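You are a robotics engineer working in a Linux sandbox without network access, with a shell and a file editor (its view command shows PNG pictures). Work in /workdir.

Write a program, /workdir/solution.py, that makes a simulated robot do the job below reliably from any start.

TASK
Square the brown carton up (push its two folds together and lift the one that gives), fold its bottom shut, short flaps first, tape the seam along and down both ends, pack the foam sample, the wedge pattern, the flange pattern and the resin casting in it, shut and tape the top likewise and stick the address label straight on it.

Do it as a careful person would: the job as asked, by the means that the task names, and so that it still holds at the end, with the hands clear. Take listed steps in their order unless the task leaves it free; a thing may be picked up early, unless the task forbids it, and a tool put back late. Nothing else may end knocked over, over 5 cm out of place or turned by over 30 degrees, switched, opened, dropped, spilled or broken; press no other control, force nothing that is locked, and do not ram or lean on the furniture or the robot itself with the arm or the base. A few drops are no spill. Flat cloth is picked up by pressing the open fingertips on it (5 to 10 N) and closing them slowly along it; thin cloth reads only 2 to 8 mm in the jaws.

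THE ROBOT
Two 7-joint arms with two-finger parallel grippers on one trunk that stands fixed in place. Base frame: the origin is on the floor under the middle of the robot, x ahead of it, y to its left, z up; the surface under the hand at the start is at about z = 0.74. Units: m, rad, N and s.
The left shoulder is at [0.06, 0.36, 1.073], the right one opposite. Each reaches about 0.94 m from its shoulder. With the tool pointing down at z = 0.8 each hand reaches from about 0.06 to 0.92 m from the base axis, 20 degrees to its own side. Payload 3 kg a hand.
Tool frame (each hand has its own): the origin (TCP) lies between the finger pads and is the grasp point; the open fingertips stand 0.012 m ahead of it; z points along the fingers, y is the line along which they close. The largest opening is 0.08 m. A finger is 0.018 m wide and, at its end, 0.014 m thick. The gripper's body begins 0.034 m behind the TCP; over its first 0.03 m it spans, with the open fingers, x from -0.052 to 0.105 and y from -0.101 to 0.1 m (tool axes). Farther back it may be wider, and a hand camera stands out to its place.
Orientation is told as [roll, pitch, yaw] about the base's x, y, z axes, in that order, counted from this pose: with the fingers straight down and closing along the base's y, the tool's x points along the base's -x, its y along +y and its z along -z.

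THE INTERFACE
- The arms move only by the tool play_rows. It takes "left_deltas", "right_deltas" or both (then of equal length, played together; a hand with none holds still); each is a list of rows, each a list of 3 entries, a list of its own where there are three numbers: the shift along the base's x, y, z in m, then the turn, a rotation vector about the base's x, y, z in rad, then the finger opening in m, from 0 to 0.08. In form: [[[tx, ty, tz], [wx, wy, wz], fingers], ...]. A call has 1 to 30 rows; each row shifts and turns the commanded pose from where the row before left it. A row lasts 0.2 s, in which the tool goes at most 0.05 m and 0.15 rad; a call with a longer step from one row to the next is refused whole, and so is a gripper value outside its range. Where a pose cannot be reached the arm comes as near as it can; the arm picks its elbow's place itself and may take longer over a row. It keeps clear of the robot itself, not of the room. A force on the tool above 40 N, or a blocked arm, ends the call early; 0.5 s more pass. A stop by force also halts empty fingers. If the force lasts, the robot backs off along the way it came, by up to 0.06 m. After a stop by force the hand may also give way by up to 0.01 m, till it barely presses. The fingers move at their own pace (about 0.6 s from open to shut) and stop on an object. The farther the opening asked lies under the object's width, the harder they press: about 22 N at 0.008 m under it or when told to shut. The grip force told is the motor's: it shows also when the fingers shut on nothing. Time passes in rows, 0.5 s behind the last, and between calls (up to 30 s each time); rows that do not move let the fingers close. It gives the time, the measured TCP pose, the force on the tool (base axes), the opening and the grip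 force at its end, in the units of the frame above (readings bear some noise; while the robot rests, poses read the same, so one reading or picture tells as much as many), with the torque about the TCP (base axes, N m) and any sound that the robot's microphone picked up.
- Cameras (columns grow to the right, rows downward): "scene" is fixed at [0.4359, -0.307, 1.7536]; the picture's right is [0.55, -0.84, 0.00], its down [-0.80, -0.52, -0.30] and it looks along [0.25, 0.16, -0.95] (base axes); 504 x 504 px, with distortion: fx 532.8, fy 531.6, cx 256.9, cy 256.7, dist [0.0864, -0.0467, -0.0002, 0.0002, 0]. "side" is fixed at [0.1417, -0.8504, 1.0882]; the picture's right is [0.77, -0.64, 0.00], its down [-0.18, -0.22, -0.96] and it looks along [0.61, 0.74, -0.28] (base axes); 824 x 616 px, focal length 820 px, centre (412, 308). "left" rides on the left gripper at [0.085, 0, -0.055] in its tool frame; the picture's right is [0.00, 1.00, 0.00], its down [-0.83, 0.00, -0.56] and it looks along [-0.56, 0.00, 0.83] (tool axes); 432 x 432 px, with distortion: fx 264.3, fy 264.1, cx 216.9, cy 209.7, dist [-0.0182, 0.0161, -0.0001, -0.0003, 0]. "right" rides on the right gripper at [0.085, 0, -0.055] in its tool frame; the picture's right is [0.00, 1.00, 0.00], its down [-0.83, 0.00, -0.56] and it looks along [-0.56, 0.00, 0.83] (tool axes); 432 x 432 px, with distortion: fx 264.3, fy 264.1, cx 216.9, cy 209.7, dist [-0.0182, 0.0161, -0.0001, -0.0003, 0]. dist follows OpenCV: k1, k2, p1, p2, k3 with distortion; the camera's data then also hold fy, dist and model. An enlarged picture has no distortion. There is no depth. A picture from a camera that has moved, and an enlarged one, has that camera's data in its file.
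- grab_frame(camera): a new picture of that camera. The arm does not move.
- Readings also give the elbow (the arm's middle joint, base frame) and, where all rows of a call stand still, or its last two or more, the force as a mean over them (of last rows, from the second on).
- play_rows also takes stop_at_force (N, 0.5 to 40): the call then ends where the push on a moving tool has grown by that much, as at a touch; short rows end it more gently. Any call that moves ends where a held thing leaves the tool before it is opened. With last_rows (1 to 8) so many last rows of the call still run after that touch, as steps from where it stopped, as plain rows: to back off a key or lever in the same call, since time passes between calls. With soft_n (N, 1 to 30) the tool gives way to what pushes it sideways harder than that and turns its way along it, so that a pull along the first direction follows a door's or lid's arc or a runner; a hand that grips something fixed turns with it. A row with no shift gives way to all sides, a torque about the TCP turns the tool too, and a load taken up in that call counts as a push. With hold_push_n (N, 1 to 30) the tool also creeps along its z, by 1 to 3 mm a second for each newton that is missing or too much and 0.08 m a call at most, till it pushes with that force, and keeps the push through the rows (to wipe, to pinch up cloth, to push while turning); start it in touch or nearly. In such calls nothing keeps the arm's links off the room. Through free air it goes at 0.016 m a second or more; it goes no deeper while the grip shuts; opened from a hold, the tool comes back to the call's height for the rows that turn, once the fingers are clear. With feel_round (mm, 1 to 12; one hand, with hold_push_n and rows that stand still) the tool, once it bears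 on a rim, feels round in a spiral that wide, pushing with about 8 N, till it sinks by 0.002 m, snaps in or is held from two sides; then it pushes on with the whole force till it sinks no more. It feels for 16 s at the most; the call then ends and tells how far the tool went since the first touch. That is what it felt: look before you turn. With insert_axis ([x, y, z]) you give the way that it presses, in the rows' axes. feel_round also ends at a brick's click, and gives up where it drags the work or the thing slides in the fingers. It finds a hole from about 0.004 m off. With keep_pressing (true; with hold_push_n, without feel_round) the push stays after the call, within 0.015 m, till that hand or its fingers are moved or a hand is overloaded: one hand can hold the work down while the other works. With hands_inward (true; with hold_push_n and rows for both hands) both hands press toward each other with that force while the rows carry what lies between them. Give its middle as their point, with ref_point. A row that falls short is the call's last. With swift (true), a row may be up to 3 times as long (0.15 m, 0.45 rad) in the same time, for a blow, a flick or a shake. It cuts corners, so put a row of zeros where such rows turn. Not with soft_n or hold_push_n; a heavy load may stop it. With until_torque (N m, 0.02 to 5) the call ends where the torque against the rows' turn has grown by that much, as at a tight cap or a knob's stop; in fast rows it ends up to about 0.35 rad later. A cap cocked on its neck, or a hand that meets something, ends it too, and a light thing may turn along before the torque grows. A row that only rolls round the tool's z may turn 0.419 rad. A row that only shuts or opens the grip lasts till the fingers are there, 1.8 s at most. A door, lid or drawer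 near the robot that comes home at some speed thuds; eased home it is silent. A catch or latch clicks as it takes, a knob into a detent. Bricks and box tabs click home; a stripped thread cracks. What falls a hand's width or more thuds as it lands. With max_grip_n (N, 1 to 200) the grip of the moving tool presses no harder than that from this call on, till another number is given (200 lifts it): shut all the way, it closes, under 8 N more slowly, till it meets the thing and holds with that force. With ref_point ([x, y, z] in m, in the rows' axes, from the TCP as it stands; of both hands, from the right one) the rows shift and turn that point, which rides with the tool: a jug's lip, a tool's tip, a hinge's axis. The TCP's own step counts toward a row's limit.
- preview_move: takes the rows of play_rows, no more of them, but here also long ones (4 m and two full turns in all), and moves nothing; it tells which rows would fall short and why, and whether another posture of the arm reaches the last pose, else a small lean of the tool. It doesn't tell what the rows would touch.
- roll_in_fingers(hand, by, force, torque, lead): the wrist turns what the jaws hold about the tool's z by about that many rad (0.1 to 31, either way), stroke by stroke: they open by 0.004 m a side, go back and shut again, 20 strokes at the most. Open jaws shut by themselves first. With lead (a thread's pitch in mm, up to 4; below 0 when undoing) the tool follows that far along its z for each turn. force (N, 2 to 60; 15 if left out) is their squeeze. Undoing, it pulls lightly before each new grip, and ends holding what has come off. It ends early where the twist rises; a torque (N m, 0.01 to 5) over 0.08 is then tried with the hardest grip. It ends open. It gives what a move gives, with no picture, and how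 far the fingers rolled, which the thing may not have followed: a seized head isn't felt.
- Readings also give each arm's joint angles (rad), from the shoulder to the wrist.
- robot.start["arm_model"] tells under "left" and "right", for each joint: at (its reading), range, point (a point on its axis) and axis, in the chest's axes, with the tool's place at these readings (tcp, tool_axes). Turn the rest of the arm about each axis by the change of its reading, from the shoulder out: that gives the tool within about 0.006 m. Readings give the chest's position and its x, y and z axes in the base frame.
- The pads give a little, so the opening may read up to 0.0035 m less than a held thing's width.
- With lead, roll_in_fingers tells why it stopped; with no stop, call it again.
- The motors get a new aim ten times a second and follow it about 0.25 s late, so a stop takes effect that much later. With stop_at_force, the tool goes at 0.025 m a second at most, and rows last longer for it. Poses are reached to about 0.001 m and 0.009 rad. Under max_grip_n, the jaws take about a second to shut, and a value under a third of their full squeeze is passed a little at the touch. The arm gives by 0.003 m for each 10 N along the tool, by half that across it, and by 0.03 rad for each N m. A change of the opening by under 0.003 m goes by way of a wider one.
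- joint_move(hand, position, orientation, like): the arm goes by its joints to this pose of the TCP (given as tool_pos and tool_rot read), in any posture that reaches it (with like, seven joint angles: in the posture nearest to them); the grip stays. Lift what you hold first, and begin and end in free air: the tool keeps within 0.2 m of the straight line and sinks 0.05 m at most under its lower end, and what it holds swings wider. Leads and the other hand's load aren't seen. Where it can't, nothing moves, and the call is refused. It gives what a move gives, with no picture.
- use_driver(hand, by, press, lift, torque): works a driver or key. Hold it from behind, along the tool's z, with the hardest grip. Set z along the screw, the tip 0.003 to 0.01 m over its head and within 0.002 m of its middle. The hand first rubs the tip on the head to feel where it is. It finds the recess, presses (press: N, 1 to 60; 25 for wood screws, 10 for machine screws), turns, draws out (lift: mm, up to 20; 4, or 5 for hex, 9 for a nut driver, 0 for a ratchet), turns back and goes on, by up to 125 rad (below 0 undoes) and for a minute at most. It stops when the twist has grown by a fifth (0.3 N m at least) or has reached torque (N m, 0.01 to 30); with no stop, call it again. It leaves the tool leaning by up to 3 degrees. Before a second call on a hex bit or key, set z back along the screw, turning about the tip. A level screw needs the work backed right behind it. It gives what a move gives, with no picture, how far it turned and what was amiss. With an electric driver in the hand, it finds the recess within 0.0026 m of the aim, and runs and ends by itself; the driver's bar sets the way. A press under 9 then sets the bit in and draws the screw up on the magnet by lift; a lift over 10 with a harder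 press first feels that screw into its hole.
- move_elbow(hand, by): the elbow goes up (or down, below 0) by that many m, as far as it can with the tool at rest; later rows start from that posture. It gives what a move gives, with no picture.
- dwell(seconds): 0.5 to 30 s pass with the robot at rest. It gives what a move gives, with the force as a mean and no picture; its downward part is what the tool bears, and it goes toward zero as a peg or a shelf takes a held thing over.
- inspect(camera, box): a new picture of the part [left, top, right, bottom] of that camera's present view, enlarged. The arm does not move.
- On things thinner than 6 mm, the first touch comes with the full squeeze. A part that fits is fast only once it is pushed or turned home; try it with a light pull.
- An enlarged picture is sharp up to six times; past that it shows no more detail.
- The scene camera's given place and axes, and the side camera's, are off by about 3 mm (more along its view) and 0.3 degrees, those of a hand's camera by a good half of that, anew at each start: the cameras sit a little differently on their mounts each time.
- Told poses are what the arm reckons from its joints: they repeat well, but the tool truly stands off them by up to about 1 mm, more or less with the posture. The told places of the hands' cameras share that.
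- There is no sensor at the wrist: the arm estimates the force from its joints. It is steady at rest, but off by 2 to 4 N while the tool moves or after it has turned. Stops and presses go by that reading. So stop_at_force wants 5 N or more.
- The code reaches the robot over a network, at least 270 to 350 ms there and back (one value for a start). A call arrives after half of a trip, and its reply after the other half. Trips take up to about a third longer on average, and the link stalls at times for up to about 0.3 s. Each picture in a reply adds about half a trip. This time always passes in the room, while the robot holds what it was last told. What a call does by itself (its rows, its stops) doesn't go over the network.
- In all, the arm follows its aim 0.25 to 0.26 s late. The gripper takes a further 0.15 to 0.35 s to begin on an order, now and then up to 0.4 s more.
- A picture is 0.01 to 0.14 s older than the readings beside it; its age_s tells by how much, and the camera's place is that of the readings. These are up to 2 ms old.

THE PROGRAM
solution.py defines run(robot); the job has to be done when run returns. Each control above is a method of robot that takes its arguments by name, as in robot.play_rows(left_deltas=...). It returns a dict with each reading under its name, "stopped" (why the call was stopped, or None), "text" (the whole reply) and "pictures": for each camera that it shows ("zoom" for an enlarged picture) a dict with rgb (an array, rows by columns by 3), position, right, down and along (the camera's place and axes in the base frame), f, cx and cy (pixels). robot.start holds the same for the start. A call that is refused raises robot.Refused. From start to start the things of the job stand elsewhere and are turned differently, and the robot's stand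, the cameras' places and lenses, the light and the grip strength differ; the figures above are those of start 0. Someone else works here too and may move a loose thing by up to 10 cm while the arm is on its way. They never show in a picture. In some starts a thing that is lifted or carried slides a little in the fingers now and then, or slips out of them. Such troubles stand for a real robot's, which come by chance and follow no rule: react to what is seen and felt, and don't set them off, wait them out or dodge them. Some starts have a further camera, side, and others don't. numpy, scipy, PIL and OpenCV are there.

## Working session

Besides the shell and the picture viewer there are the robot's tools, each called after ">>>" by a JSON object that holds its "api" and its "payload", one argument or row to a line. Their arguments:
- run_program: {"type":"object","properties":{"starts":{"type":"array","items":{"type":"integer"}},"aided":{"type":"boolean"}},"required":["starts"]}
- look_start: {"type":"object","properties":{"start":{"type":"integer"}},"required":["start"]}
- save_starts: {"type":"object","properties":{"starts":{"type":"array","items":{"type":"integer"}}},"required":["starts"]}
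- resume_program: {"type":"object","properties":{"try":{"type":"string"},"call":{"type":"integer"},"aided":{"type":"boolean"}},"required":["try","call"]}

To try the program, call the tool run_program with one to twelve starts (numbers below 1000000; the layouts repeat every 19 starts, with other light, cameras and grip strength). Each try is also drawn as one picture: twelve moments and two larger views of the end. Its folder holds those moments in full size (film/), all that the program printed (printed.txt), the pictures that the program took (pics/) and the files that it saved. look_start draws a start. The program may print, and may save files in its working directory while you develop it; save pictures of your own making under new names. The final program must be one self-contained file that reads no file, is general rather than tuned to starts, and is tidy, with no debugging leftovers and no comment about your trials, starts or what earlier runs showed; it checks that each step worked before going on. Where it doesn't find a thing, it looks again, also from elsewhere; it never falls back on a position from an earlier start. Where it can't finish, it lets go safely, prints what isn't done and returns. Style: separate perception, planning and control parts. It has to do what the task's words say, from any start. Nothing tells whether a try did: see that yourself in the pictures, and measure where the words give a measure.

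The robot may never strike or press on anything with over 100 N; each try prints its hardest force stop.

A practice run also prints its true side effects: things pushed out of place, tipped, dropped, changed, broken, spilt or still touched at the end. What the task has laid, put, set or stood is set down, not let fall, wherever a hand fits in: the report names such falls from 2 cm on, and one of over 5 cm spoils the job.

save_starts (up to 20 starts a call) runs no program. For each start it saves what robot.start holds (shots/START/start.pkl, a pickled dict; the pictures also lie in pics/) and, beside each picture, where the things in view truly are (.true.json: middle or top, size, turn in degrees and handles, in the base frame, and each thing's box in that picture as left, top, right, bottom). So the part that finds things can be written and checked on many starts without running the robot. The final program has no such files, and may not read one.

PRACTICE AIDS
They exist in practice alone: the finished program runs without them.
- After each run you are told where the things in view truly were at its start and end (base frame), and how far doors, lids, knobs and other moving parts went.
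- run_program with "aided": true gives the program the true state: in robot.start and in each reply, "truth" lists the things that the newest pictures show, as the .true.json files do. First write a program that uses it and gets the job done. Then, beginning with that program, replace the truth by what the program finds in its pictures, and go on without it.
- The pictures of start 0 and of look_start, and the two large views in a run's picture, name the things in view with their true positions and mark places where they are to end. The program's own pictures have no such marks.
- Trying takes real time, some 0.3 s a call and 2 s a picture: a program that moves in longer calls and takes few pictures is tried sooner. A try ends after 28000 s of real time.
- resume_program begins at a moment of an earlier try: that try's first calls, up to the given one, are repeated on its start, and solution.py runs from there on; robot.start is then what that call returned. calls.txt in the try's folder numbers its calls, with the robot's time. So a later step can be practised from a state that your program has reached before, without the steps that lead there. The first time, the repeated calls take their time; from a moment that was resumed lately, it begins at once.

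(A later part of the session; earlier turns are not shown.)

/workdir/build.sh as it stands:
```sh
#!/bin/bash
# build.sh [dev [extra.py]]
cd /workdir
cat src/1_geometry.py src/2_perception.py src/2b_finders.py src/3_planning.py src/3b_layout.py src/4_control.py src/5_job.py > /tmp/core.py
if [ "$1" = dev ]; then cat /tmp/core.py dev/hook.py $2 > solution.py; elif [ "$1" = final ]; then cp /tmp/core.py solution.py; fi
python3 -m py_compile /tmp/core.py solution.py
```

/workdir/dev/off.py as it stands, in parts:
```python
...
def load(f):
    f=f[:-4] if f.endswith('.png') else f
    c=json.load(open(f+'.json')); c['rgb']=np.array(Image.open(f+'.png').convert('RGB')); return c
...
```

```bash
cd /workdir && cat dev/fake.py dev/off.py dev/lay.py dev/tools.py; cat /tmp/t2.py; cat show.sh; python3 -c "
import pickle;d=pickle.load(open('dev/layouts.pkl','rb'));print(type(d));
for k in d: print(k,d[k])" | head -40
```

```text
"""kinematic dry run: perception stubbed with the expected values"""
exec(open('/workdir/dev/off.py').read())
import tools, inspect
KIN=tools.KIN; LAY=pickle.load(open('/workdir/dev/layouts.pkl','rb'))
class Fake:
    class Refused(Exception): pass
    def __init__(s,i):
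        st=tools.start(i); s.q={h:np.array(st[h+'_joint angles']) for h in HANDS}; s.t=0; s.notes={}; s.calls=0
        s.cmd={h:KIN[h].fk(s.q[h])[:2] for h in HANDS}; s.w={h:0.08 for h in HANDS}; s.hold={h:0 for h in HANDS}; s.start=s.reply(); s.poses=[]
    def reply(s,text=''):
        r={'stopped':None,'text':text+'heard: rip\n','time':s.t}
        for h in HANDS:
            p,R=s.cmd[h]; r[h+'_tool_pos']=p; r[h+'_tool_rot']=Rotation.from_matrix(R@DOWN).as_euler('xyz'); r[h+'_gripper_width']=max(s.w[h],s.hold[h]); r[h+'_joint angles']=s.q[h]; r[h+'_ft_force']=np.zeros(3)
        return r
    def where(s):
        f=sys._getframe(); n=[]
        while f:
            if isinstance(f.f_locals.get('self'),Job): n.append(f.f_code.co_name)
            f=f.f_back
        return '/'.join(x for x in n[::-1] if x not in('run','attempt','<lambda>'))
    def play_rows(s,**kw):
        s.calls+=1; w=s.where()
        for h in HANDS:
            rows=kw.get(h+'_deltas')
            if not rows: continue
            n=len(rows); assert n<=30
            for k,(d,r,g) in enumerate(rows):
                assert np.linalg.norm(d)<=0.05 and np.linalg.norm(r)<=0.15 and 0<=g<=0.08,(w,d,r,g)
                p,R=s.cmd[h]; p=p+d; R=Rotation.from_rotvec(r).as_matrix()@R; s.cmd[h]=p,R; s.w[h]=g
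                if KINEMATICS:
                    s.q[h],e,a=KIN[h].ik(p,R,s.q[h],it=25)
                    if e+0.2*a>0.004:
                        key=w+' '+h[0]; s.notes[key]=max(s.notes.get(key,(0,)),(round(e+0.2*a,3),s.calls,k,str(np.round(p,2)),str(np.round(s.q[h],1))))
                s.poses.append((w,h,Pose(p,R,g)))
        s.t+=n*0.2+0.85; return s.reply()
    def joint_move(s,hand,position,orientation,like):
        p=np.array(position); R=Rotation.from_euler('xyz',orientation).as_matrix()@DOWN
        s.q[hand],e,a=KIN[hand].ik(p,R,like,it=100); s.cmd[hand]=p,R; s.t+=4; s.notes['jm']=s.notes.get('jm',0)+1
        if e+0.2*a>0.004: s.notes['JM '+s.where()+hand]=e
        return s.reply()
def dry(i,verbose=False):
    L=LAY[i]; robot=Fake(i); G=globals(); W={'angle':2,'flaps':np.zeros(4),'stage':0,'taped':False}
    class J(Job):
        def look(self,*hands): robot.t+=0.6*len(hands or HANDS); return [None]*len(hands or HANDS)
        def still_there(self,angle): self.look(); W['next']=sys._getframe(1).f_locals.get('lift') is not None; return True
        def see_carton(self,height,*stages):
            self.arms.travel(carton_view_poses(self.carton,height)); self.look(); w=robot.where(); k=W[w]=W.get(w,-1)+1
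            if 'square_up' in w: return 0,vec(68 if W.get('next') else 2),None
            if 'stand_up' in w: return (1,vec(68),None) if k==0 else (0,vec(*OPEN),None)
            if 'fold' in w: return 0,vec(*[stages[0][1][j] for j in(0,1,3)][k%3]),None
            if 'turn_up' in w: return k,None,None
            if 'flare' in w: return 0,vec(*(OPEN,FLARED)[k]),None
            if 'taped' in w: return 0,vec(*(ALL_FOLDED,CLOSED)[k%2]),None
            return 0,vec(*CLOSED),None
        def pick(self,name,plan):
            for h in HANDS: robot.hold[h]=self.items[name][0].width
            if verbose: print('  pick',name,vec(*self.items[name][1]))
            g=Job.pick(self,name,plan)
            if g is None or g.room<0.004: robot.notes['grasp '+name+robot.where()]=g and round(g.room,3)
            return g
        def put_down(self,hand,pose): robot.notes['parked']=robot.notes.get('parked','')+hand[0]; Job.put_down(self,hand,pose)
        def take_gun(self): robot.hold['right']=0.022; Job.take_gun(self)
    G.update(find_flat_carton=lambda *a:Found(Place(*L['carton']),vec(2),1),find_gun=lambda *a:Place(L['gun'][0],L['gun'][1],wrap(L['gun'][2])),find_label=lambda *a:Place(*L['label']),
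      find_item=lambda v,item,near=None,area=None:Found(near or Place(*L['items'][[n for n in ITEMS if ITEMS[n] is item][0]]),(),1),find_table=lambda *a:Table(*L['table']),
      handle_at=lambda *a:1,handle_seen=lambda *a:np.zeros(3),gun_seen=lambda *a:None,tape_cover=lambda *a:(1,.04,.04),locate=lambda v,c,s,st,near:Found(near,st[0],1),packed_span=lambda *a:(0,0.03) if 'stow' in robot.poses[-40][0] else None,
      label_seen=lambda *a:label_hold(),find_stuck_label=lambda *a:vec(0,0,0))
    t0=time.process_time(); j=J(robot); j.run()
    gaps={}
    boxes=dict(zip(['board']*7+['feeder','gun','gun','gun'],[None]*11)); fx=j.fixtures(); groups={'board':fx[:7],'feeder':fx[7:8],'gun':fx[8:]}
    for w,h,P in robot.poses:
        pts=P.carry(HAND_SKIN[::2])
        if pts[:,2].min()>1.1: continue
        for n,b in groups.items():
            if (n=='gun' and '_gun' in w) or (n=='gun' and 'lay_tape' in w) or(n=='feeder' and 'take_label' in w): continue
            c=clearance(pts,b)
            if c<0.01: k=n+':'+w.split('/')[0]+h[0]; gaps[k]=min(gaps.get(k,1),round(float(c),3))
    f=lambda p:'%.3f,%.3f,%d'%tuple(p)
    print(i,'t%.0f calls %d cpu %.0f'%(robot.t,robot.calls,time.process_time()-t0),'S',f(j.layout.squaring),'M',f(j.layout.turning),'W',f(j.layout.work),'L',f(j.carton),gaps,{k:v for k,v in robot.notes.items() if not isinstance(v,tuple)})
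    for k,v in robot.notes.items():
        if isinstance(v,tuple): print('    ',k,*v)
    return j,robot
if __name__=='__main__':
    KINEMATICS=sys.argv[1]=='k'
    for i in map(int,sys.argv[2:]): dry(i)
import sys,glob,json,time,pickle; sys.path.insert(0,'/workdir/dev')
exec(open('/tmp/core.py').read())
from lay import XE,truth
from PIL import Image
np.set_printoptions(precision=3,suppress=True,linewidth=170)
def load(f):
    f=f[:-4] if f.endswith('.png') else f
    c=json.load(open(f+'.json')); c['rgb']=np.array(Image.open(f+'.png').convert('RGB')); return c
def toolof(v):
    A=np.array([[0,1,0],[-0.829,0,-0.559],[-0.559,0,0.829]]); R=v.axes.T@A; return Pose(v.position-R@vec(0.085,0,-0.055),R)
def handview(f,opening=0.08,white=None):
    v=View(load(f),white); P=toolof(v); v.hide([P.carry(p) for p in hand_parts(opening)[:4]]); return v
def draw(v,parts,im=None,k=2,col=(0,255,255)):
    if im is None: im=cv2.resize((v.rgb*(0.6+0.4*v.clear[...,None])).astype(np.uint8),None,fx=k,fy=k,interpolation=cv2.INTER_CUBIC)
    if parts:
        a,b,s,n=outline(v,parts,3); p=v.project(np.vstack(parts))
        for q in p[a]+s*(p[b]-p[a]): cv2.circle(im,tuple(int(round(x)) for x in (q+0.5)*k-0.5),0 if k<2 else 1,col,-1)
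    return im
def sheet(ims,cols=3,f='/workdir/v/m.png'):
    h=max(i.shape[0] for i in ims); w=max(i.shape[1] for i in ims); S=np.zeros((h*((len(ims)+cols-1)//cols),w*cols,3),np.uint8)
    for k,i in enumerate(ims): S[k//cols*h:k//cols*h+i.shape[0],k%cols*w:k%cols*w+i.shape[1]]=i
    Image.fromarray(S).save(f)
import json,glob,numpy as np
XE=[.46,.41,.41,.46,.46,.31,.36,.46,.51,.36,.51,.46,.41,.41,.51,.41,.51,.36,.46]
def truth(i):
    T={}
    for f in glob.glob(f'/workdir/shots/{i}/pics/*.true.json'):
        d=json.load(open(f)); d=d if isinstance(d,list) else d.get('things',d)
        for t in d: T[t['name']]=t
    return T
if __name__=='__main__':
    for i in range(19):
        T=truth(i); s=f'{i:2} xe{XE[i]:.2f}'
        for n in('brown carton','label feeder','red tape gun','foam sample','wedge pattern','flange pattern','resin casting'):
            t=T.get(n)
            if t is None: s+=f' {n[:2]} -'; continue
            c=t['handles'][0] if 'gun' in n else t['centre']; s+=f" {n[:2]} {c[0]*100:.0f},{c[1]*100:.0f}"+(f",{t['yaw']:.0f}" if n[:2] in('br','la') or 'gun' in n else '')
        print(s)
    print(truth(3)['label feeder'],truth(3)['wedge pattern'],truth(3)['resin casting'],truth(3)['flange pattern'])
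import sys,json,cv2,numpy as np
sys.path.insert(0,'/workdir/dev')
from base import *
from PIL import Image
def load(f):
    f=f[:-4] if f.endswith('.png') else f
    c=json.load(open(f+'.json'))
    for k in('position','right','down','along','dist'):
        if k in c: c[k]=np.array(c[k],float)
    c['rgb']=np.array(Image.open(f+'.png').convert('RGB')); return c
def ortho(c,o,ex,ey,xr,yr,res,grid=0.01):
    xs=np.arange(xr[0],xr[1],res); ys=np.arange(yr[1],yr[0],-res)
    X,Y=np.meshgrid(xs,ys); P=o+X[...,None]*ex+Y[...,None]*ey
    uv=project(c,P.reshape(-1,3)).reshape(*X.shape,2).astype(np.float32)
    im=cv2.remap(c['rgb'],uv[...,0]-0.5,uv[...,1]-0.5,cv2.INTER_CUBIC).copy()
    if grid:
        ov=im.copy()
        for k in range(int(np.ceil(xr[0]/grid)),int(xr[1]/grid)+1):
            x=int(round((k*grid-xr[0])/res)); cv2.line(ov,(x,0),(x,im.shape[0]),(0,255,255) if k%5 else (255,255,0),1)
            if k%5==0: cv2.putText(im,f'{k*grid*1000:.0f}',(x+2,12),0,0.4,(255,255,0))
        for k in range(int(np.ceil(yr[0]/grid)),int(yr[1]/grid)+1):
            y=int(round((yr[1]-k*grid)/res)); cv2.line(ov,(0,y),(im.shape[1],y),(0,255,255) if k%5 else (255,255,0),1)
            if k%5==0: cv2.putText(im,f'{k*grid*1000:.0f}',(2,y-2),0,0.4,(255,255,0))
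        im=cv2.addWeighted(im,0.8,ov,0.2,0)
    return im
def save(im,f='v/m.png'): Image.fromarray(im).save('/workdir/'+f)
import pickle
def start(i): return pickle.load(open(f'/workdir/shots/{i}/start.pkl','rb'))
_S=start(0); KIN={h:Kin(_S['arm_model'][h]) for h in('left','right')}
def chk(h,way,q=None):
    k=KIN[h]; r=k.path(k.at if q is None else q,way)
    for (q,w),(p,R) in zip(r,way):
        P=k.fk(q)[2]; print(h,p,'q',np.round(q,2),'err %.3f'%w,'elbow',np.round(P[3],2),'wrist',np.round(P[4],2))
    return q
def swivel(h,q):
    P=KIN[h].fk(q)[2]; S,E,W=P[0],P[3],P[4]; n=unit(W-S); up=unit(Z-n*n[2]); out=np.cross(n,up)*(1 if h=='right' else -1)
    return deg(np.arctan2((E-S)@out,(E-S)@up))
def iksw(h,p,R,sw,q,it=60):
    k=KIN[h]; q=np.array(q,float)
    for i in range(it):
        p0,R0,P,A=k.fk(q); s0=swivel(h,q); e=np.r_[p-p0,0.3*logm(R@R0.T),0.2*rad((sw-s0+180)%360-180)]
        if np.linalg.norm(e)<3e-4: return q
        Js=np.r_[[0.2*rad((swivel(h,q+1e-4*np.eye(7)[j])-s0+180)%360-180)/1e-4 for j in range(4)],0,0,0]
        J=np.vstack([np.cross(A,p0-P).T,0.3*A.T,Js]); dq=np.linalg.solve(J.T@J+1e-4*np.eye(7),J.T@e); q+=dq*min(1,0.4/np.abs(dq).max())
    return None
exec(open('/workdir/dev/off.py').read())
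out={}
for i in range(19):
    T=truth(i); d=f'/workdir/shots/{i}/pics/000_'; t0=time.time()
    hv=[handview(d+h) for h in HANDS]; sc=View(load(d+'scene')); sd=View(load(d+'side'))
    g=None
    for vs in([sd,hv[1]],[sd],[sc],[hv[1]]):
        g=g or find_gun(vs,(0.3,1.0,-0.9,-0.3))
    c=find_flat_carton(hv,(0.3,1.0,-0.62,0.1)) or find_flat_carton([sd],(0.3,1.0,-0.62,0.1)); l=find_label([hv[0]],(0.5,1.05,-0.3,0.35))
    L=T['address label']; tl=Place(*L['centre'][:2],L['yaw']+90)
    C=T.get('brown carton'); tc=Place(*C['centre'][:2],C['yaw']) if C else c.place
    items={n:Place(*T[n]['centre'][:2],T[n]['yaw']) for n in ITEMS}
    things=placed(lying_carton(2))(tc)+(placed([GUN_HANDLE,GUN_ROLL,GUN_NOSE])(g) if g else [])+[p.to_base(x) for n,p in items.items() for x in ITEMS[n].parts]
    tb=find_table(hv,things)
    print(i,'gun',g and vec(*g),'carton',c and (vec(*c.place)-tc,round(c.score,2)),'label',l and vec(*l)-tl,'table',XE[i],vec(*tb),'%.1fs'%(time.time()-t0))
    out[i]=dict(gun=g and tuple(g),carton=tuple(tc),label=tuple(tl),items={n:tuple(p) for n,p in items.items()},table=(XE[i],tb.left,tb.back))
pickle.dump(out,open('/workdir/dev/layouts.pkl','wb'))
#!/bin/bash
# show.sh nruns pattern cols width
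cd /workdir; date +%T; ds=$(ls -d runs/* | tail -${1:-1}); for d in $ds; do echo $d; [ -f $d/log.txt ] && cut -c1-200 $d/log.txt; done
python3 mont.py v/m.png ${3:-4} ${4:-400} $(for x in $ds; do ls $x/pics/*.png | grep -v 000_ | tail -n +${5:-1} | grep -E "${2:-side}"; done)
<class 'dict'>
0 {'gun': (np.float64(0.6494703497453809), np.float64(-0.6091576625014082), np.float64(-11.24934280225222)), 'carton': (0.703, -0.266, -73.0), 'label': (0.777, -0.039, 17.0), 'items': {'foam sample': (0.538, 0.03, -135.0), 'wedge pattern': (0.657, 0.064, 43.0), 'flange pattern': (0.534, 0.188, -4.0), 'resin casting': (0.614, -0.091, -116.0)}, 'table': (0.46, np.float64(0.34500000000000086), np.float64(0.9600000000000006))}
1 {'gun': (np.float64(0.5538369512798916), np.float64(-0.5835257216182956), np.float64(8.828143399959393)), 'carton': (np.float64(0.7063940692966088), np.float64(-0.13588895648891697), np.float64(-147.63404696461407)), 'label': (0.755, 0.14, 0.0), 'items': {'foam sample': (0.447, 0.152, 104.0), 'wedge pattern': (0.499, 0.033, 44.0), 'flange pattern': (0.531, 0.288, 111.0), 'resin casting': (0.627, 0.11, -86.0)}, 'table': (0.41, np.float64(0.45000000000000107), np.float64(0.8750000000000007))}
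2 {'gun': (np.float64(0.5617679299756674), np.float64(-0.684853943410959), np.float64(19.096939678286876)), 'carton': (0.575, -0.267, -74.0), 'label': (0.729, -0.019, 29.0), 'items': {'foam sample': (0.578, -0.088, 130.0), 'wedge pattern': (0.528, 0.148, -8.0), 'flange pattern': (0.616, 0.056, 151.0), 'resin casting': (0.466, -0.011, 108.0)}, 'table': (0.41, np.float64(0.29500000000000093), np.float64(0.8750000000000007))}
3 {'gun': (np.float64(0.5574648539488559), np.float64(-0.7503836331277823), np.float64(-84.34904759852165)), 'carton': (0.65, -0.22, -90.0), 'label': (0.805, 0.04, 0.0), 'items': {'foam sample': (0.761, -0.072, -11.0), 'wedge pattern': (0.612, 0.115, -134.0), 'flange pattern': (0.59, -0.012, 66.0), 'resin casting': (0.489, 0.086, 122.0)}, 'table': (0.46, np.float64(0.350000000000001), np.float64(0.7250000000000005))}
4 {'gun': (np.float64(0.6507932795028524), np.float64(-0.6642593247770087), np.float64(23.05689559406633)), 'carton': (0.644, -0.192, -88.0), 'label': (0.832, 0.027, 0.0), 'items': {'foam sample': (0.602, 0.015, -94.0), 'wedge pattern': (0.624, 0.224, 60.0), 'flange pattern': (0.521, 0.044, 62.0), 'resin casting': (0.609, 0.124, -1.0)}, 'table': (0.46, np.float64(0.39500000000000113), np.float64(0.9350000000000007))}
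5 {'gun': (np.float64(0.5346290088472933), np.float64(-0.7357833678539353), np.float64(2.9843879187876206)), 'carton': (0.485, -0.348, -88.0), 'label': (0.675, 0.038, 3.0), 'items': {'foam sample': (0.446, -0.087, 122.0), 'wedge pattern': (0.425, 0.083, 77.0), 'flange pattern': (0.553, 0.13, -100.0), 'resin casting': (0.587, -0.048, 71.0)}, 'table': (0.31, np.float64(0.29500000000000093), np.float64(0.7100000000000004))}
6 {'gun': (np.float64(0.4859285480211951), np.float64(-0.6712875534108436), np.float64(11.561755300530471)), 'carton': (0.549, -0.25, -64.0), 'label': (0.739, -0.031, -22.0), 'items': {'foam sample': (0.522, 0.171, 31.0), 'wedge pattern': (0.499, 0.021, 85.0), 'flange pattern': (0.459, -0.069, -179.0), 'resin casting': (0.405, 0.018, -61.0)}, 'table': (0.36, np.float64(0.29500000000000093), np.float64(0.7950000000000006))}
7 {'gun': (np.float64(0.6492471837231636), np.float64(-0.6803403600789626), np.float64(19.15690760585672)), 'carton': (0.697, -0.18, -89.0), 'label': (0.832, 0.046, -18.0), 'items': {'foam sample': (0.58, 0.17, -175.0), 'wedge pattern': (0.756, 0.189, -46.0), 'flange pattern': (0.609, -0.014, -12.0), 'resin casting': (0.638, 0.085, 122.0)}, 'table': (0.46, np.float64(0.34500000000000086), np.float64(0.9400000000000006))}
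8 {'gun': (np.float64(0.7008828439735022), np.float64(-0.6680829517375053), np.float64(16.730028086471474)), 'carton': (0.735, -0.179, -102.0), 'label': (0.894, 0.089, -22.0), 'items': {'foam sample': (0.744, 0.281, 26.0), 'wedge pattern': (0.736, -0.001, 145.0), 'flange pattern': (0.635, 0.093, 73.0), 'resin casting': (0.738, 0.11, -134.0)}, 'table': (0.51, np.float64(0.39500000000000113), np.float64(0.9800000000000006))}
9 {'gun': (np.float64(0.4998593381192512), np.float64(-0.6668478094244934), np.float64(10.463086899435554)), 'carton': (0.62, -0.256, -110.0), 'label': (0.705, 0.04, 0.0), 'items': {'foam sample': (0.598, 0.046, -85.0), 'wedge pattern': (0.682, 0.179, 58.0), 'flange pattern': (0.506, 0.059, 170.0), 'resin casting': (0.402, 0.1, 73.0)}, 'table': (0.36, np.float64(0.34500000000000086), np.float64(0.8300000000000005))}
10 {'gun': (np.float64(0.6317669706972298), np.float64(-0.7034740151455848), np.float64(2.806680743893275)), 'carton': (0.693, -0.219, -98.0), 'label': (0.885, 0.073, -4.0), 'items': {'foam sample': (0.825, -0.072, 148.0), 'wedge pattern': (0.658, 0.228, 134.0), 'flange pattern': (0.791, 0.065, 145.0), 'resin casting': (0.632, -0.018, 147.0)}, 'table': (0.51, np.float64(0.350000000000001), np.float64(0.9550000000000007))}
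11 {'gun': (np.float64(0.6781490722323754), np.float64(-0.74515413014383), np.float64(30.849223099100914)), 'carton': (0.607, -0.253, -24.0), 'label': (0.836, -0.044, 10.0), 'items': {'foam sample': (0.693, -0.075, -178.0), 'wedge pattern': (0.723, 0.096, 31.0), 'flange pattern': (0.594, -0.051, 168.0), 'resin casting': (0.556, 0.074, 2.0)}, 'table': (0.46, np.float64(0.30000000000000093), np.float64(0.9400000000000006))}
12 {'gun': (np.float64(0.6586815379789626), np.float64(-0.6593853572392345), np.float64(-12.522890296015776)), 'carton': (0.565, -0.318, 26.0), 'label': (0.777, 0.043, 28.0), 'items': {'foam sample': (0.658, -0.001, 74.0), 'wedge pattern': (0.485, 0.174, 133.0), 'flange pattern': (0.587, 0.132, 5.0), 'resin casting': (0.459, 0.036, -157.0)}, 'table': (0.41, np.float64(0.350000000000001), np.float64(0.8650000000000007))}
13 {'gun': (np.float64(0.553733025973193), np.float64(-0.7207641586236647), np.float64(10.337706994561929)), 'carton': (0.688, -0.291, -70.0), 'label': (0.763, -0.005, -37.0), 'items': {'foam sample': (0.554, -0.09, 134.0), 'wedge pattern': (0.642, 0.123, -179.0), 'flange pattern': (0.468, 0.024, -71.0), 'resin casting': (0.572, 0.027, 155.0)}, 'table': (0.41, np.float64(0.30000000000000093), np.float64(0.9150000000000007))}
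14 {'gun': (np.float64(0.6581308642436569), np.float64(-0.6908191032647719), np.float64(10.243551391495721)), 'carton': (0.7, -0.22, -90.0), 'label': (0.855, 0.04, 0.0), 'items': {'foam sample': (0.7, 0.036, -180.0), 'wedge pattern': (0.571, -0.074, -175.0), 'flange pattern': (0.815, -0.07, -59.0), 'resin casting': (0.661, 0.17, 141.0)}, 'table': (0.51, np.float64(0.34500000000000086), np.float64(0.9900000000000007))}
15 {'gun': (np.float64(0.5207300223064855), np.float64(-0.6384817596786024), np.float64(-2.613735013499115)), 'carton': (0.587, -0.271, -74.0), 'label': (0.771, 0.097, -9.0), 'items': {'foam sample': (0.633, 0.08, -27.0), 'wedge pattern': (0.472, 0.044, -122.0), 'flange pattern': (0.758, -0.098, 125.0), 'resin casting': (0.563, -0.008, -8.0)}, 'table': (0.41, np.float64(0.34500000000000086), np.float64(0.8200000000000005))}
16 {'gun': (np.float64(0.6498358780616519), np.float64(-0.6951474219917753), np.float64(14.078158827559617)), 'carton': (0.693, -0.268, -101.0), 'label': (0.873, 0.079, 25.0), 'items': {'foam sample': (0.665, -0.002, 83.0), 'wedge pattern': (0.541, 0.074, 79.0), 'flange pattern': (0.729, 0.21, 138.0), 'resin casting': (0.575, -0.079, 80.0)}, 'table': (0.51, np.float64(0.34500000000000086), np.float64(0.9000000000000006))}
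17 {'gun': (np.float64(0.525244375157705), np.float64(-0.6645865554952443), np.float64(-1.8777163356802757)), 'carton': (np.float64(0.5114006725221136), np.float64(-0.2093197604474772), np.float64(-76.5456907558745)), 'label': (0.723, 0.022, 16.0), 'items': {'foam sample': (0.487, 0.183, -133.0), 'wedge pattern': (0.456, 0.023, 113.0), 'flange pattern': (0.648, 0.163, -16.0), 'resin casting': (0.538, -0.013, -109.0)}, 'table': (0.36, np.float64(0.400000000000001), np.float64(0.7600000000000005))}
18 {'gun': (np.float64(0.6040144654713877), np.float64(-0.5910331247272838), np.float64(10.556640678744085)), 'carton': (0.723, -0.175, -87.0), 'label': (0.805, 0.14, 0.0), 'items': {'foam sample': (0.493, 0.202, -91.0), 'wedge pattern': (0.601, 0.227, 100.0), 'flange pattern': (0.715, 0.042, -83.0), 'resin casting': (0.721, 0.294, -107.0)}, 'table': (0.46, np.float64(0.45000000000000107), np.float64(0.9400000000000006))}
```

```bash
cd /workdir && ./build.sh && python3 - <<'E'
import pickle
d=pickle.load(open('dev/layouts.pkl','rb'))
d[3]['gun']=(0.60,-0.694,10.8); d[3]['table']=(0.46,0.35,0.94)
pickle.dump(d,open('dev/layouts.pkl','wb'))
E
(python3 dev/fake.py k 0 1 2 3 4 5 6 7 8 9 > /tmp/a.txt 2>&1 &  python3 dev/fake.py k 10 11 12 13 14 15 16 17 18 > /tmp/b.txt 2>&1; wait); cat /tmp/a.txt /tmp/b.txt | cut -c1-230 | head -90
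```

```text
All done.
0 t680 calls 171 cpu 10 S 0.560,-0.210,-92 M 0.555,-0.270,-97 W 0.555,-0.110,-106 L 0.560,-0.285,-100 {'feeder:make_rooml': -0.006, 'feeder:turn_uprightl': 0.002} {'grasp wedge patternmake_room/park/pick': np.float64(-0.008), 'par
     square_up l 0.011 23 8 [ 0.7  -0.21  0.76] [ 0.6  1.5  0.3  0.6  0.   0.8 -0.8]
     stand_up/carry l 0.01 32 26 [ 0.56 -0.12  0.84] [-0.2  1.3  1.   2.  -0.  -0.6 -2.1]
     tape/lay_tape r 0.075 53 1 [ 0.48 -0.37  1.04] [-1.1 -1.7  1.8  3.   0.2 -0.5 -1. ]
     tape/return_gun r 0.066 60 1 [ 0.48 -0.36  1.11] [-1.1 -1.3  1.4  3.   0.1 -0.6 -1.7]
     flare/see_flaps/see_carton r 0.147 78 16 [ 0.4  -0.22  1.1 ] [ 1.2 -0.3 -0.6  2.5  2.7 -0.6 -2.9]
     fold_flaps r 0.013 132 10 [ 0.36 -0.2   0.98] [-0.2 -1.2  1.4  3.   1.6  0.5 -0.2]
     fold_flaps/see_flaps/see_carton r 0.138 136 16 [ 0.4  -0.22  1.1 ] [ 1.  -0.3 -0.5  2.4  2.9 -0.6 -3.1]
     stick_label l 0.04 170 16 [ 0.55 -0.09  0.99] [-0.3  1.2  1.1  1.5 -2.8 -0.6 -0.2]
     check_label/see_flaps/see_carton l 0.272 171 18 [ 0.47 -0.11  1.1 ] [ 0.1  0.4  0.6  1.8 -2.9 -0.6  1.9]
All done.
1 t641 calls 159 cpu 10 S 0.530,-0.195,-99 M 0.545,-0.195,-97 W 0.580,-0.170,-106 L 0.580,-0.170,-106 {'feeder:make_rooml': -0.008, 'gun:square_upr': 0.006} {'grasp resin castingmake_room/park/pick': np.float64(-0.008), 'parked': 
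     fold_flaps r 0.02 33 15 [ 0.39 -0.26  1.05] [-0.4 -1.7  1.5  3.   1.5  0.7  0. ]
     tape/lay_tape r 0.121 46 2 [ 0.51 -0.43  1.02] [-1.2 -1.7  1.9  3.   0.4 -0.4 -0.9]
     tape/return_gun r 0.107 143 1 [ 0.51 -0.42  1.06] [-1.2 -1.6  1.7  3.   0.1 -0.5 -1.4]
     flare/see_flaps/see_carton r 0.156 69 16 [ 0.42 -0.28  1.1 ] [ 2.5  0.3 -2.5  2.5 -2.5 -0.6  2. ]
     stick_label l 0.125 158 16 [0.59 0.03 0.99] [-0.6  1.2  1.2  1.8 -2.7 -0.5 -0.4]
     check_label/see_flaps/see_carton l 0.261 159 18 [0.51 0.01 1.1 ] [-0.4  0.2  0.8  2.1 -2.7 -0.5  1.5]
All done.
2 t710 calls 177 cpu 13 S 0.530,-0.240,-92 M 0.530,-0.270,-97 W 0.520,-0.110,-106 L 0.530,-0.300,-100 {'feeder:make_rooml': 0.009, 'feeder:stand_upl': 0.001, 'feeder:turn_uprightl': -0.01, 'feeder:stick_labell': 0.007} {'parked': 
     stand_up/carry l 0.025 38 25 [ 0.53 -0.15  0.83] [-0.1  1.2  1.   2.  -0.  -0.6 -2. ]
     fold_flaps r 0.049 138 11 [ 0.32 -0.2   0.97] [-0.1 -1.6  1.7  3.   1.6  0.9  0.1]
     fold_flaps/see_flaps/see_carton r 0.143 142 16 [ 0.36 -0.22  1.1 ] [ 1.  -0.4 -0.5  2.5  2.8 -0.6 -2.9]
     tape/lay_tape r 0.1 64 29 [0.6  0.17 0.95] [-1.4 -1.7  1.5  1.2 -2.8 -0.6  0.1]
     tape/return_gun r 0.306 70 3 [ 0.62 -0.67  0.77] [-2.2 -1.2  1.8  2.3 -1.6 -0.6  1.5]
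     tape/taped/see_flaps/see_carton r 0.266 71 18 [ 0.36 -0.22  1.18] [-0.2 -0.5  0.1  2.7 -2.4 -0.6  1.5]
     flare r 0.006 83 14 [ 0.38 -0.22  1.  ] [-0.1 -0.8  1.1  3.   1.6  0.2 -0.7]
     flare/see_flaps/see_carton r 0.142 84 16 [ 0.36 -0.22  1.1 ] [ 1.  -0.4 -0.4  2.5  2.8 -0.6 -2.9]
     stick_label l 0.038 176 16 [ 0.52 -0.1   0.99] [-0.3  1.2  1.1  1.6 -2.6 -0.5 -0.3]
     check_label/see_flaps/see_carton l 0.195 177 18 [ 0.44 -0.13  1.1 ] [ 1.7  0.4 -1.1  2.  -2.1 -0.6  1.9]
Could not pack the foam sample: there was no room to take it
All done.
3 t709 calls 181 cpu 18 S 0.605,-0.240,-92 M 0.560,-0.210,-97 W 0.555,-0.140,-106 L 0.555,-0.140,-106 {'feeder:packr': -0.012} {'parked': 'lllr', 'grasp foam samplemake_room/park/pick': None, 'jm': 8, 'grasp foam samplepack/pick':
     fold_flaps r 0.028 145 9 [ 0.36 -0.23  0.99] [-0.4 -1.4  1.3  3.   1.6  0.8 -0.4]
     fold_flaps/see_flaps/see_carton r 0.14 149 16 [ 0.4  -0.25  1.1 ] [ 0.9 -0.3 -0.5  2.5  2.8 -0.6 -3.1]
     flare/see_flaps/see_carton r 0.146 77 16 [ 0.4  -0.25  1.1 ] [ 1.1 -0.4 -0.6  2.5  2.7 -0.6 -2.9]
     stick_label l 0.125 180 16 [0.57 0.06 0.99] [-0.7  1.2  1.2  1.9 -2.7 -0.4 -0.5]
     check_label/see_flaps/see_carton l 0.196 181 18 [0.48 0.04 1.1 ] [-0.1  0.1  0.6  2.  -2.9 -0.6  1.9]
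All done.
4 t665 calls 168 cpu 10 S 0.605,-0.240,-92 M 0.575,-0.210,-97 W 0.580,-0.140,-106 L 0.575,-0.150,-100 {} {'parked': 'lll', 'jm': 6}
     tape/lay_tape r 0.09 142 2 [ 0.51 -0.4   0.94] [-1.2 -1.7  2.2  2.9  0.7 -0.5 -1.1]
     tape/return_gun r 0.086 149 1 [ 0.51 -0.39  1.06] [-1.2 -1.7  1.7  3.  -0.  -0.5 -1.2]
     flare r 0.004 74 16 [ 0.41 -0.31  1.02] [-0.1 -0.7  0.6  3.   1.6  0.2 -1.1]
     fold_flaps r 0.004 129 9 [ 0.39 -0.23  0.99] [-0.3 -1.1  1.3  3.   1.6  0.5 -0.5]
     stick_label l 0.088 167 16 [0.57 0.05 0.99] [-0.7  1.2  1.2  1.9 -2.7 -0.5 -0.4]
     check_label/see_flaps/see_carton l 0.218 168 18 [0.48 0.02 1.1 ] [-0.2  0.2  0.7  2.  -2.9 -0.6  1.9]
All done.
5 t664 calls 163 cpu 10 S 0.530,-0.270,-92 M 0.530,-0.270,-97 W 0.535,-0.170,-106 L 0.530,-0.270,-100 {'feeder:stand_upl': -0.006, 'feeder:turn_uprightl': -0.008, 'board:turn_uprightl': -0.007, 'feeder:packl': 0.01, 'board:fold_fl
     fold_flaps r 0.076 37 4 [ 0.36 -0.28  1.  ] [-0.6 -0.9  0.7  3.  -1.6 -0.2  2.1]
     fold_flaps/see_flaps/see_carton r 0.283 38 16 [ 0.38 -0.28  1.18] [ 0.  -0.5  0.   2.7 -2.6 -0.3  2.1]
     flare r 0.005 68 14 [ 0.39 -0.25  1.01] [-0.4 -1.2  1.1  3.   1.6  0.6 -0.8]
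     flare/see_flaps/see_carton r 0.143 70 16 [ 0.38 -0.28  1.1 ] [ 0.8 -0.4 -0.4  2.5  2.8 -0.6 -3.2]
     stick_label l 0.049 162 16 [ 0.52 -0.07  0.99] [-0.4  1.2  1.2  1.7 -2.7 -0.4 -0.4]
     check_label/see_flaps/see_carton l 0.189 163 18 [ 0.44 -0.1   1.1 ] [ 1.7  0.3 -1.1  2.  -2.2 -0.6  1.9]
All done.
6 t679 calls 167 cpu 11 S 0.530,-0.195,-99 M 0.530,-0.165,-97 W 0.520,-0.110,-106 L 0.530,-0.180,-100 {'feeder:turn_uprightl': 0.001} {'parked': 'lll', 'jm': 8}
     fold_flaps r 0.049 128 11 [ 0.32 -0.2   0.97] [-0.1 -1.6  1.7  3.   1.6  0.9  0.1]
     fold_flaps/see_flaps/see_carton r 0.143 132 16 [ 0.36 -0.22  1.1 ] [ 1.  -0.4 -0.5  2.5  2.8 -0.6 -2.9]
     tape/lay_tape r 0.1 56 29 [0.6  0.17 0.95] [-1.4 -1.7  1.5  1.2 -2.8 -0.6  0.1]
     tape/return_gun r 0.273 62 3 [ 0.54 -0.66  0.77] [-2.2 -1.1  1.8  2.4 -1.6 -0.6  1.5]
     tape/taped/see_flaps/see_carton r 0.269 63 17 [ 0.36 -0.22  1.18] [-0.2 -0.5  0.   2.7 -2.5 -0.6  1.5]
     flare r 0.006 73 14 [ 0.38 -0.22  1.  ] [-0.1 -0.8  1.1  3.   1.6  0.2 -0.7]
     flare/see_flaps/see_carton r 0.142 74 16 [ 0.36 -0.22  1.1 ] [ 1.  -0.4 -0.4  2.5  2.8 -0.6 -2.9]
     stick_label/take_label l 0.024 159 7 [0.66 0.   0.82] [ 1.1  1.  -0.6  2.  -0.  -0.6 -1. ]
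     stick_label l 0.019 160 1 [ 0.58 -0.    0.98] [ 0.2  0.4  0.4  2.4 -0.  -0.6 -1.7]
All done.
7 t643 calls 159 cpu 10 S 0.605,-0.240,-92 M 0.560,-0.210,-97 W 0.580,-0.140,-106 L 0.580,-0.140,-106 {} {'parked': 'll', 'jm': 6}
     tape/lay_tape r 0.09 136 2 [ 0.51 -0.4   0.94] [-1.2 -1.7  2.2  2.9  0.7 -0.5 -1.1]
     tape/return_gun r 0.086 143 1 [ 0.51 -0.39  1.06] [-1.2 -1.7  1.7  3.  -0.  -0.5 -1.2]
     flare r 0.004 68 16 [ 0.41 -0.31  1.02] [-0.1 -0.7  0.6  3.   1.6  0.2 -1.1]
     fold_flaps r 0.004 123 9 [ 0.39 -0.23  0.99] [-0.3 -1.1  1.3  3.   1.6  0.5 -0.5]
     stick_label/take_label l 0.008 151 26 [0.72 0.08 0.89] [ 0.7  0.7 -0.3  2.  -0.  -0.6 -1.3]
     stick_label l 0.114 158 16 [0.59 0.06 0.99] [-0.6  1.1  1.1  1.8 -2.6 -0.6 -0.5]
     check_label/see_flaps/see_carton l 0.2 159 18 [0.51 0.04 1.1 ] [ 0.   0.2  0.4  2.  -2.8 -0.6  1.8]
All done.
8 t652 calls 165 cpu 9 S 0.610,-0.240,-92 M 0.605,-0.210,-97 W 0.605,-0.140,-106 L 0.605,-0.140,-106 {} {'parked': 'lll', 'jm': 6}
     tape/lay_tape r 0.041 58 27 [ 0.55 -0.33  1.16] [-1.2 -1.2  1.2  2.8 -0.1 -0.5 -1.8]
     tape/return_gun r 0.078 59 1 [ 0.53 -0.39  1.11] [-1.2 -1.3  1.3  2.9 -0.1 -0.5 -1.6]
     flare/see_flaps/see_carton r 0.138 75 16 [ 0.45 -0.25  1.1 ] [ 1.1 -0.2 -0.7  2.3  2.9 -0.6 -3.2]
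All done.
9 t656 calls 164 cpu 10 S 0.530,-0.255,-99 M 0.575,-0.270,-97 W 0.520,-0.170,-106 L 0.520,-0.170,-106 {'feeder:make_rooml': -0.012, 'feeder:stand_upl': -0.004, 'feeder:turn_uprightl': 0.0} {'parked': 'lll', 'grasp foam samplemake_
     fold_flaps r 0.083 41 4 [ 0.35 -0.28  1.  ] [ 0.9 -0.7 -0.3  3.  -1.6  0.9  2. ]
     fold_flaps/see_flaps/see_carton r 0.148 132 16 [ 0.36 -0.28  1.1 ] [ 0.9 -0.4 -0.5  2.6  2.7 -0.6 -3. ]
     tape/lay_tape r 0.004 51 0 [ 0.45 -0.42  1.06] [-0.7 -0.8  0.8  3.  -2.9  0.7  0.7]
     flare r 0.029 73 16 [ 0.35 -0.34  1.02] [ 2.5  0.8 -2.8  3.  -1.9 -0.5  1.6]
     flare/see_flaps/see_carton r 0.178 74 14 [ 0.36 -0.29  1.1 ] [ 2.6  0.4 -2.8  2.7 -2.6 -0.5  2. ]
     stick_label l 0.099 163 16 [0.53 0.03 0.99] [-0.7  1.2  1.2  1.9 -2.7 -0.4 -0.5]
     check_label/see_flaps/see_carton l 0.163 164 18 [0.45 0.01 1.1 ] [ 1.8  0.2 -1.3  2.1 -2.5 -0.6  2. ]
All done.
```

```bash
cd /workdir && cat dev/lib5.py | cut -c1-220; grep -n "def " dev/lib3.py dev/lib4.py; sed -n '/class Kin/,/^class Bot/p' dev/base.py | cut -c1-200; cut -c1-170 runs/037_start3/log.txt | sed -n 12,34p
```

```text
def tape(b,c,a,w,last=-32):
    top=c[2]+0.0515; E=c+a*0.1135; E[2]=top; F=E-a*0.227
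    take_gun(b,E+a*0.07+Z*0.0,w); b.pic('scene'); sl=slip_of(b)
    G=lambda P,t:gun_pose(P,w,t,0.059,sl)
    hold_flaps(b,c,a,w,-0.09,50,0.005)
    b.go(right=[G(E+a*0.03-Z*0.05,42),G(E+a*0.012-Z*0.05,42)+(None,3),G(E-Z*0.05,42)+(None,4),(None,None,None,2)],log='wall')
    b.go(right=[G(E+Z*0.002,42)+(None,8),G(E-a*0.003+Z*0.0105,40)+(None,2),G(E-a*0.015+Z*0.0105,35)+(None,2),G(E-a*0.03+Z*0.007,25)+(None,3),G(E-a*0.06+Z*0.007,22)+(None,3)],log='on top'); b.state()
    p=b.cmd['left'][0]; b.go(left=[(p+Z*0.03-a*0.02,None,None,2),(V(0.6,0.28,1.1),)])
    b.go(right=[G(F+Z*0.007,22)+(None,14)]+[G(F+0.009*(Z*np.cos(t)-a*np.sin(t)),22-47*t/(np.pi/2))+(None,2) for t in rad(V(15,30,45,60,75,90))]+[G(F-a*0.014-Z*0.008,last)+(None,3)],log='corner'); b.state()
    R=frame(-Z,x=w); p=c-a*0.02+w*0.05; p[2]=top+0.012
    way=[(V(0.66,0.2,1.12),R,0.0),(V(0.66,0.0,1.08),),(p+Z*0.13,),(p+Z*0.02,),(p,None,None,3),(p-Z*0.005,None,None,3)]
    b.go(left=way[:2]); b.go(left=way[2:]); b.state('held')
    b.go(right=[G(F-a*0.007-Z*0.008,last)+(None,3),G(F-a*0.007-Z*0.058,last)+(None,8),(None,None,None,2)],log='down'); b.state('down')
    b.go(right=[G(F-a*0.012-Z*0.058,last)+(None,2)])
    b.go(left=[(p+Z*0.02,None,None,2)]+way[:3][::-1])
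    b.go(right=[G(F-a*0.012-Z*0.058,t) for t in range(last+6,21,6)]); b.state('cut')
    b.go(right=[G(F-a*0.04-Z*0.05,18)+(None,3),G(F-a*0.05+Z*0.04,30)+(None,4),G(F+a*0.05+Z*0.07,40)+(None,4)]); b.state('away')
    return E
def home(b,h,p=None,yaw=0):
    p=(V(0.52,0.22,1.05) if h=='left' else V(0.52,-0.48,1.05)) if p is None else p
    like=[0.3,0.0,0.0,2.1,0,1.0,0.3+rad(yaw)] if h=='left' else [-0.3,0.0,0.0,2.1,0,1.0,-0.3+rad(yaw)]
    r=b.take(b.robot.joint_move(hand=h,position=p.tolist(),orientation=[0,0,float(rad(yaw))],like=like)); b.sync(h); log_('home',h,r['time'],r[h+'_joint angles'],r['stopped'])
dev/lib3.py:1:def gun_pose(roller,t,tilt,ug=0.058,slip=0):
dev/lib3.py:5:def slip_of(b):
dev/lib3.py:8:def take_gun(b,to,t):
dev/lib3.py:13:def gun_way(H,to,t):
dev/lib3.py:16:def hold_flaps(b,c,a,w,at=-0.08,be=50,press=0.006):
dev/lib4.py:1:def put_gun(b,H,y,to,t,sl=0):
dev/lib4.py:5:def turn(b,c,a,h0,h1,to,off,r0,dr):
dev/lib4.py:17:def flare(b,c,a,w,top=68):
dev/lib4.py:18:    def P(s,psi,gap=0.0,up=0):
dev/lib4.py:30:def grasp(b,name,xdir,phi,off=0,depth=0.013,g=0.07):
dev/lib4.py:38:def inbox(c,a,w,th,ph,z,clear=0.004,da=None):
dev/lib4.py:42:def pack(b,name,th,ph,half,push=None):
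class Kin:
    def __init__(s,m):
        s.at=np.array(m['at']); s.lo,s.hi=np.array(m['range']).T; s.pt=np.array(m['point'])+[0,0,1.0731]
        s.ax=np.array([unit(a) for a in m['axis']]); s.tcp=np.array(m['tcp'])+[0,0,1.0731]; s.R0=np.array(m['tool_axes']).T
    def fk(s,q):
        R=np.eye(3); t=np.zeros(3); P=[];A=[]
        for i in range(7):
            P.append(R@s.pt[i]+t); A.append(R@s.ax[i]); Ri=_rod(s.ax[i],q[i]-s.at[i])
            t=t+R@(s.pt[i]-Ri@s.pt[i]); R=R@Ri
        return R@s.tcp+t,R@s.R0,np.array(P),np.array(A)
    def ik(s,p,R,q,it=60,pull=0.05):
        q=np.array(q,float); mid=(s.lo+s.hi)/2; half=(s.hi-s.lo)/2
        for k in range(it):
            p0,R0,P,A=s.fk(q); e=np.r_[p-p0,0.3*logm(R@R0.T)]
            if np.linalg.norm(e)<2e-4 and k>2: break
            J=np.vstack([np.cross(A,p0-P).T,0.3*A.T]); x=(q-mid)/half
            Wi=np.ones(7)
            for _ in range(3):
                Jp=(J*Wi).T@np.linalg.inv((J*Wi)@J.T+4e-4*np.eye(6)); dq=Jp@e-(np.eye(7)-Jp@J)@(Wi*pull*x**5)
                bad=((q+dq>s.hi)|(q+dq<s.lo))&(Wi>0)
                if not bad.any(): break
                Wi[bad]=0
            q=np.clip(q+dq*min(1,0.25/np.abs(dq).max()),s.lo,s.hi)
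        p0,R0,P,A=s.fk(q)
        return q,np.linalg.norm(p-p0),np.linalg.norm(logm(R@R0.T))
    def path(s,q,way,n=12):
        p,R=s.fk(q)[:2]; out=[]
        for p2,R2 in way:
            dv=logm(R2@R.T); worst=0
            for k in range(1,n+1):
                q,e,a=s.ik(p+(p2-p)*k/n,rv(dv*k/n)@R,q,it=20); worst=max(worst,e+0.3*a)
            out.append((q,worst)); p,R=p2,R2
        return out
def zoom_at(b,cam,P,half):
    c=b.robot.start['pictures'].get(cam) if cam in('side','scene') else None
    if c is None: c=CAMS[cam]
    u,v=project(c,P)[0]; d=(P-c['position'])@c['along']; r=half*c['f']/d; h,w=c['rgb'].shape[:2]
    r=min(r,w/2); rv_=r*h/w; u=np.clip(u,r,w-r); v=np.clip(v,rv_,h-rv_)
    return b.zoom(cam,[u-r,v-rv_,u+r,v+rv_])
CAMS={}

Z=V(0,0,1)
import os
def start_no():
    import re
    m=re.search(r'start(\d+)',os.getcwd()); return int(m.group(1)) if m else -1
def box_frame(b):
    """true centre and axes (a, w, up) of the squared carton"""
    T=b.truth; F=V(*T['brown carton']['centre']); I=V(*T['brown carton inside']['top'])
    ax=[t['axis'] for t in b.last['truth'] if t['name'].endswith('wall')] or [T['brown carton left wall']['axis']]
    up=-unit(V(*ax[0])); y=rad(T['brown carton']['yaw']); a=V(np.cos(y),np.sin(y),0); a=unit(a-up*(a@up)); w=np.cross(a,up)
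    if w@(I-F)<0: a,w=-a,-w
    th=rad(T['brown carton left wall']['now'])
    return F+w*(0.00175+0.08*np.sin(th))+a*0.08*np.cos(th),a,w,up

def run(robot):
    t0=time.time(); b=Bot(robot)
    try: main(b,start_no())
    except Abort: pass
    log_('wall',time.time()-t0)
def side(b,P,half=0.25):
    if 'side' not in b.robot.start['pictures'] and 'side' not in CAMS:
        try: CAMS['side']=b.pic('side')
        except b.robot.Refused: return
    zoom_at(b,'side',P,half)
lean 0.0 0.48
[408]  l p634,-175,845 e1.5,-0.9,8.7 a18 F0,1,11 M-0.0,-0.1,0.1 w80.0 q0.5,1.1,0.4,1.0,-0.4,1.1,-2.4 
[408]  r p450,-151,886 e0.5,0.3,-0.0 a2 F1,0,1 M0.0,0.2,-0.1 w40.0 q-0.8,-1.3,2.0,2.6,2.4,0.1,-0.6 
   T held C:[0.67, -0.172, 0.79] y-97 t90 fb=90.1 lb=89.8 rb=89.8 bt=-33.1 ft=-30.9 lt=92.7 rt=92.6 bw=91.7 rw=88.3
[413]  r p543,-163,854 e1.2,-0.3,2.1 a6 F1,-0,8 M-0.0,0.3,-0.1 w40.0 q-1.1,-1.6,2.0,2.3,2.5,0.3,-0.7 
   T 90 C:[0.67, -0.172, 0.79] y-97 t90 bb=90 fb=90.1 rb=89.8 bt=89.7 ft=-31.1 lt=92.8 rt=92.7 bw=91.7 rw=88.3
[416]  l p727,-185,904 e0.1,0.7,0.6 a7 F0,1,-1 M-0.1,-0.1,-0.0 w0.0 q0.6,1.1,0.3,0.9,-0.6,0.8,-2.3 
[420]  r p490,-156,818 e0.6,0.9,-0.5 a4 F-1,-0,1 M0.1,0.1,0.0 w50.0 q-0.9,-1.6,2.1,2.4,2.5,0.2,-0.6 
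   T braced C:[0.671, -0.173, 0.79] y-97 t90 bb=90 lb=89.7 rb=89.7 bt=48 ft=-30.5 lt=85.6 rt=88.3 bw=91.7 rw=88.3
[425]  l p621,-173,855 e-2.1,-1.0,4.2 a9 F-4,1,6 M0.1,-0.1,0.1 w0.0 q0.5,1.0,0.4,1.1,-0.4,1.0,-2.4 
   T shut C:[0.673, -0.173, 0.79] y-96 t90 bb=90 fb=90 rb=89.7 bt=47.6 ft=86.8 lt=89.6 rt=89.5 bw=91.1 rw=88.9
[428]  l p656,-176,971 e0.0,0.2,1.7 a7 F-0,1,-1 M-0.1,-0.1,-0.0 w0.0 q0.5,0.9,0.4,1.1,-0.4,1.0,-2.3 
[428]  r p432,-300,919 e-0.0,0.1,-0.1 a6 F1,1,1 M-0.0,0.3,-0.1 w50.0 q-0.7,-1.5,1.9,2.9,2.6,0.5,-0.9 
   T free C:[0.671, -0.171, 0.79] y-96 t90 fb=90 rb=89.7 bt=47.6 ft=42.6 lt=87.6 rt=87.9 bw=91.1 lw=88.9 rw=88.9
[431]  l p599,99,1051 e-1.3,-0.6,0.6 a4 F0,1,-2 M-0.1,0.1,0.2 w0.0 q0.2,0.2,0.2,1.9,-0.0,1.1,-1.3 
{'name': 'red tape gun', 'centre': [0.695, -0.656, 0.769], 'size': [0.307, 0.125, 0.058], 'yaw': 10.0, 'tilt': 0, 'foot_top_z': [0.74, 0.798], 'handles': [[0.606, -0.689,
[438]  r p664,-678,769 e0.4,0.7,-0.1 a1 F1,2,2 M-0.0,0.0,0.1 w22.0 q-2.7,-1.5,1.9,1.5,1.5,1.3,-1.3 
[443] lift r p581,-470,989 e0.9,0.1,-1.0 a7 F2,1,-5 M-0.3,0.1,0.1 w22.0 q-2.0,-1.2,1.4,2.1,1.2,1.4,-2.5 
[449] up r p547,-415,1006 e1.7,0.1,-0.7 a6 F5,1,-7 M-0.0,-0.4,-0.1 w22.0 q-2.2,0.2,2.2,2.8,-2.8,1.2,-0.1 
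slip 2.0 [-0.0934  0.0175  0.0033] [ 0.0575  0.0003 -0.0019]
[454]  l p600,-72,856 e0.4,-0.5,5.0 a6 F1,1,7 M-0.3,0.3,0.1 w60.0 q0.1,0.7,0.5,1.8,1.0,0.5,-2.1 
   T held C:[0.671, -0.171, 0.79] y-96 t90 gun:[0.545, -0.424, 0.968] y63 t92 bb=90 fb=90 lb=89.7 bt=88 ft=87.5 lt=89.6 bw=91.1 lw=88.9
[459] wall r p575,-318,966 e1.4,-1.4,-0.9 a23 F3,-2,-6 M-0.6,-0.2,-0.0 w22.5 q-1.7,-0.2,1.9,2.7,-2.8,1.2,0.1 
```

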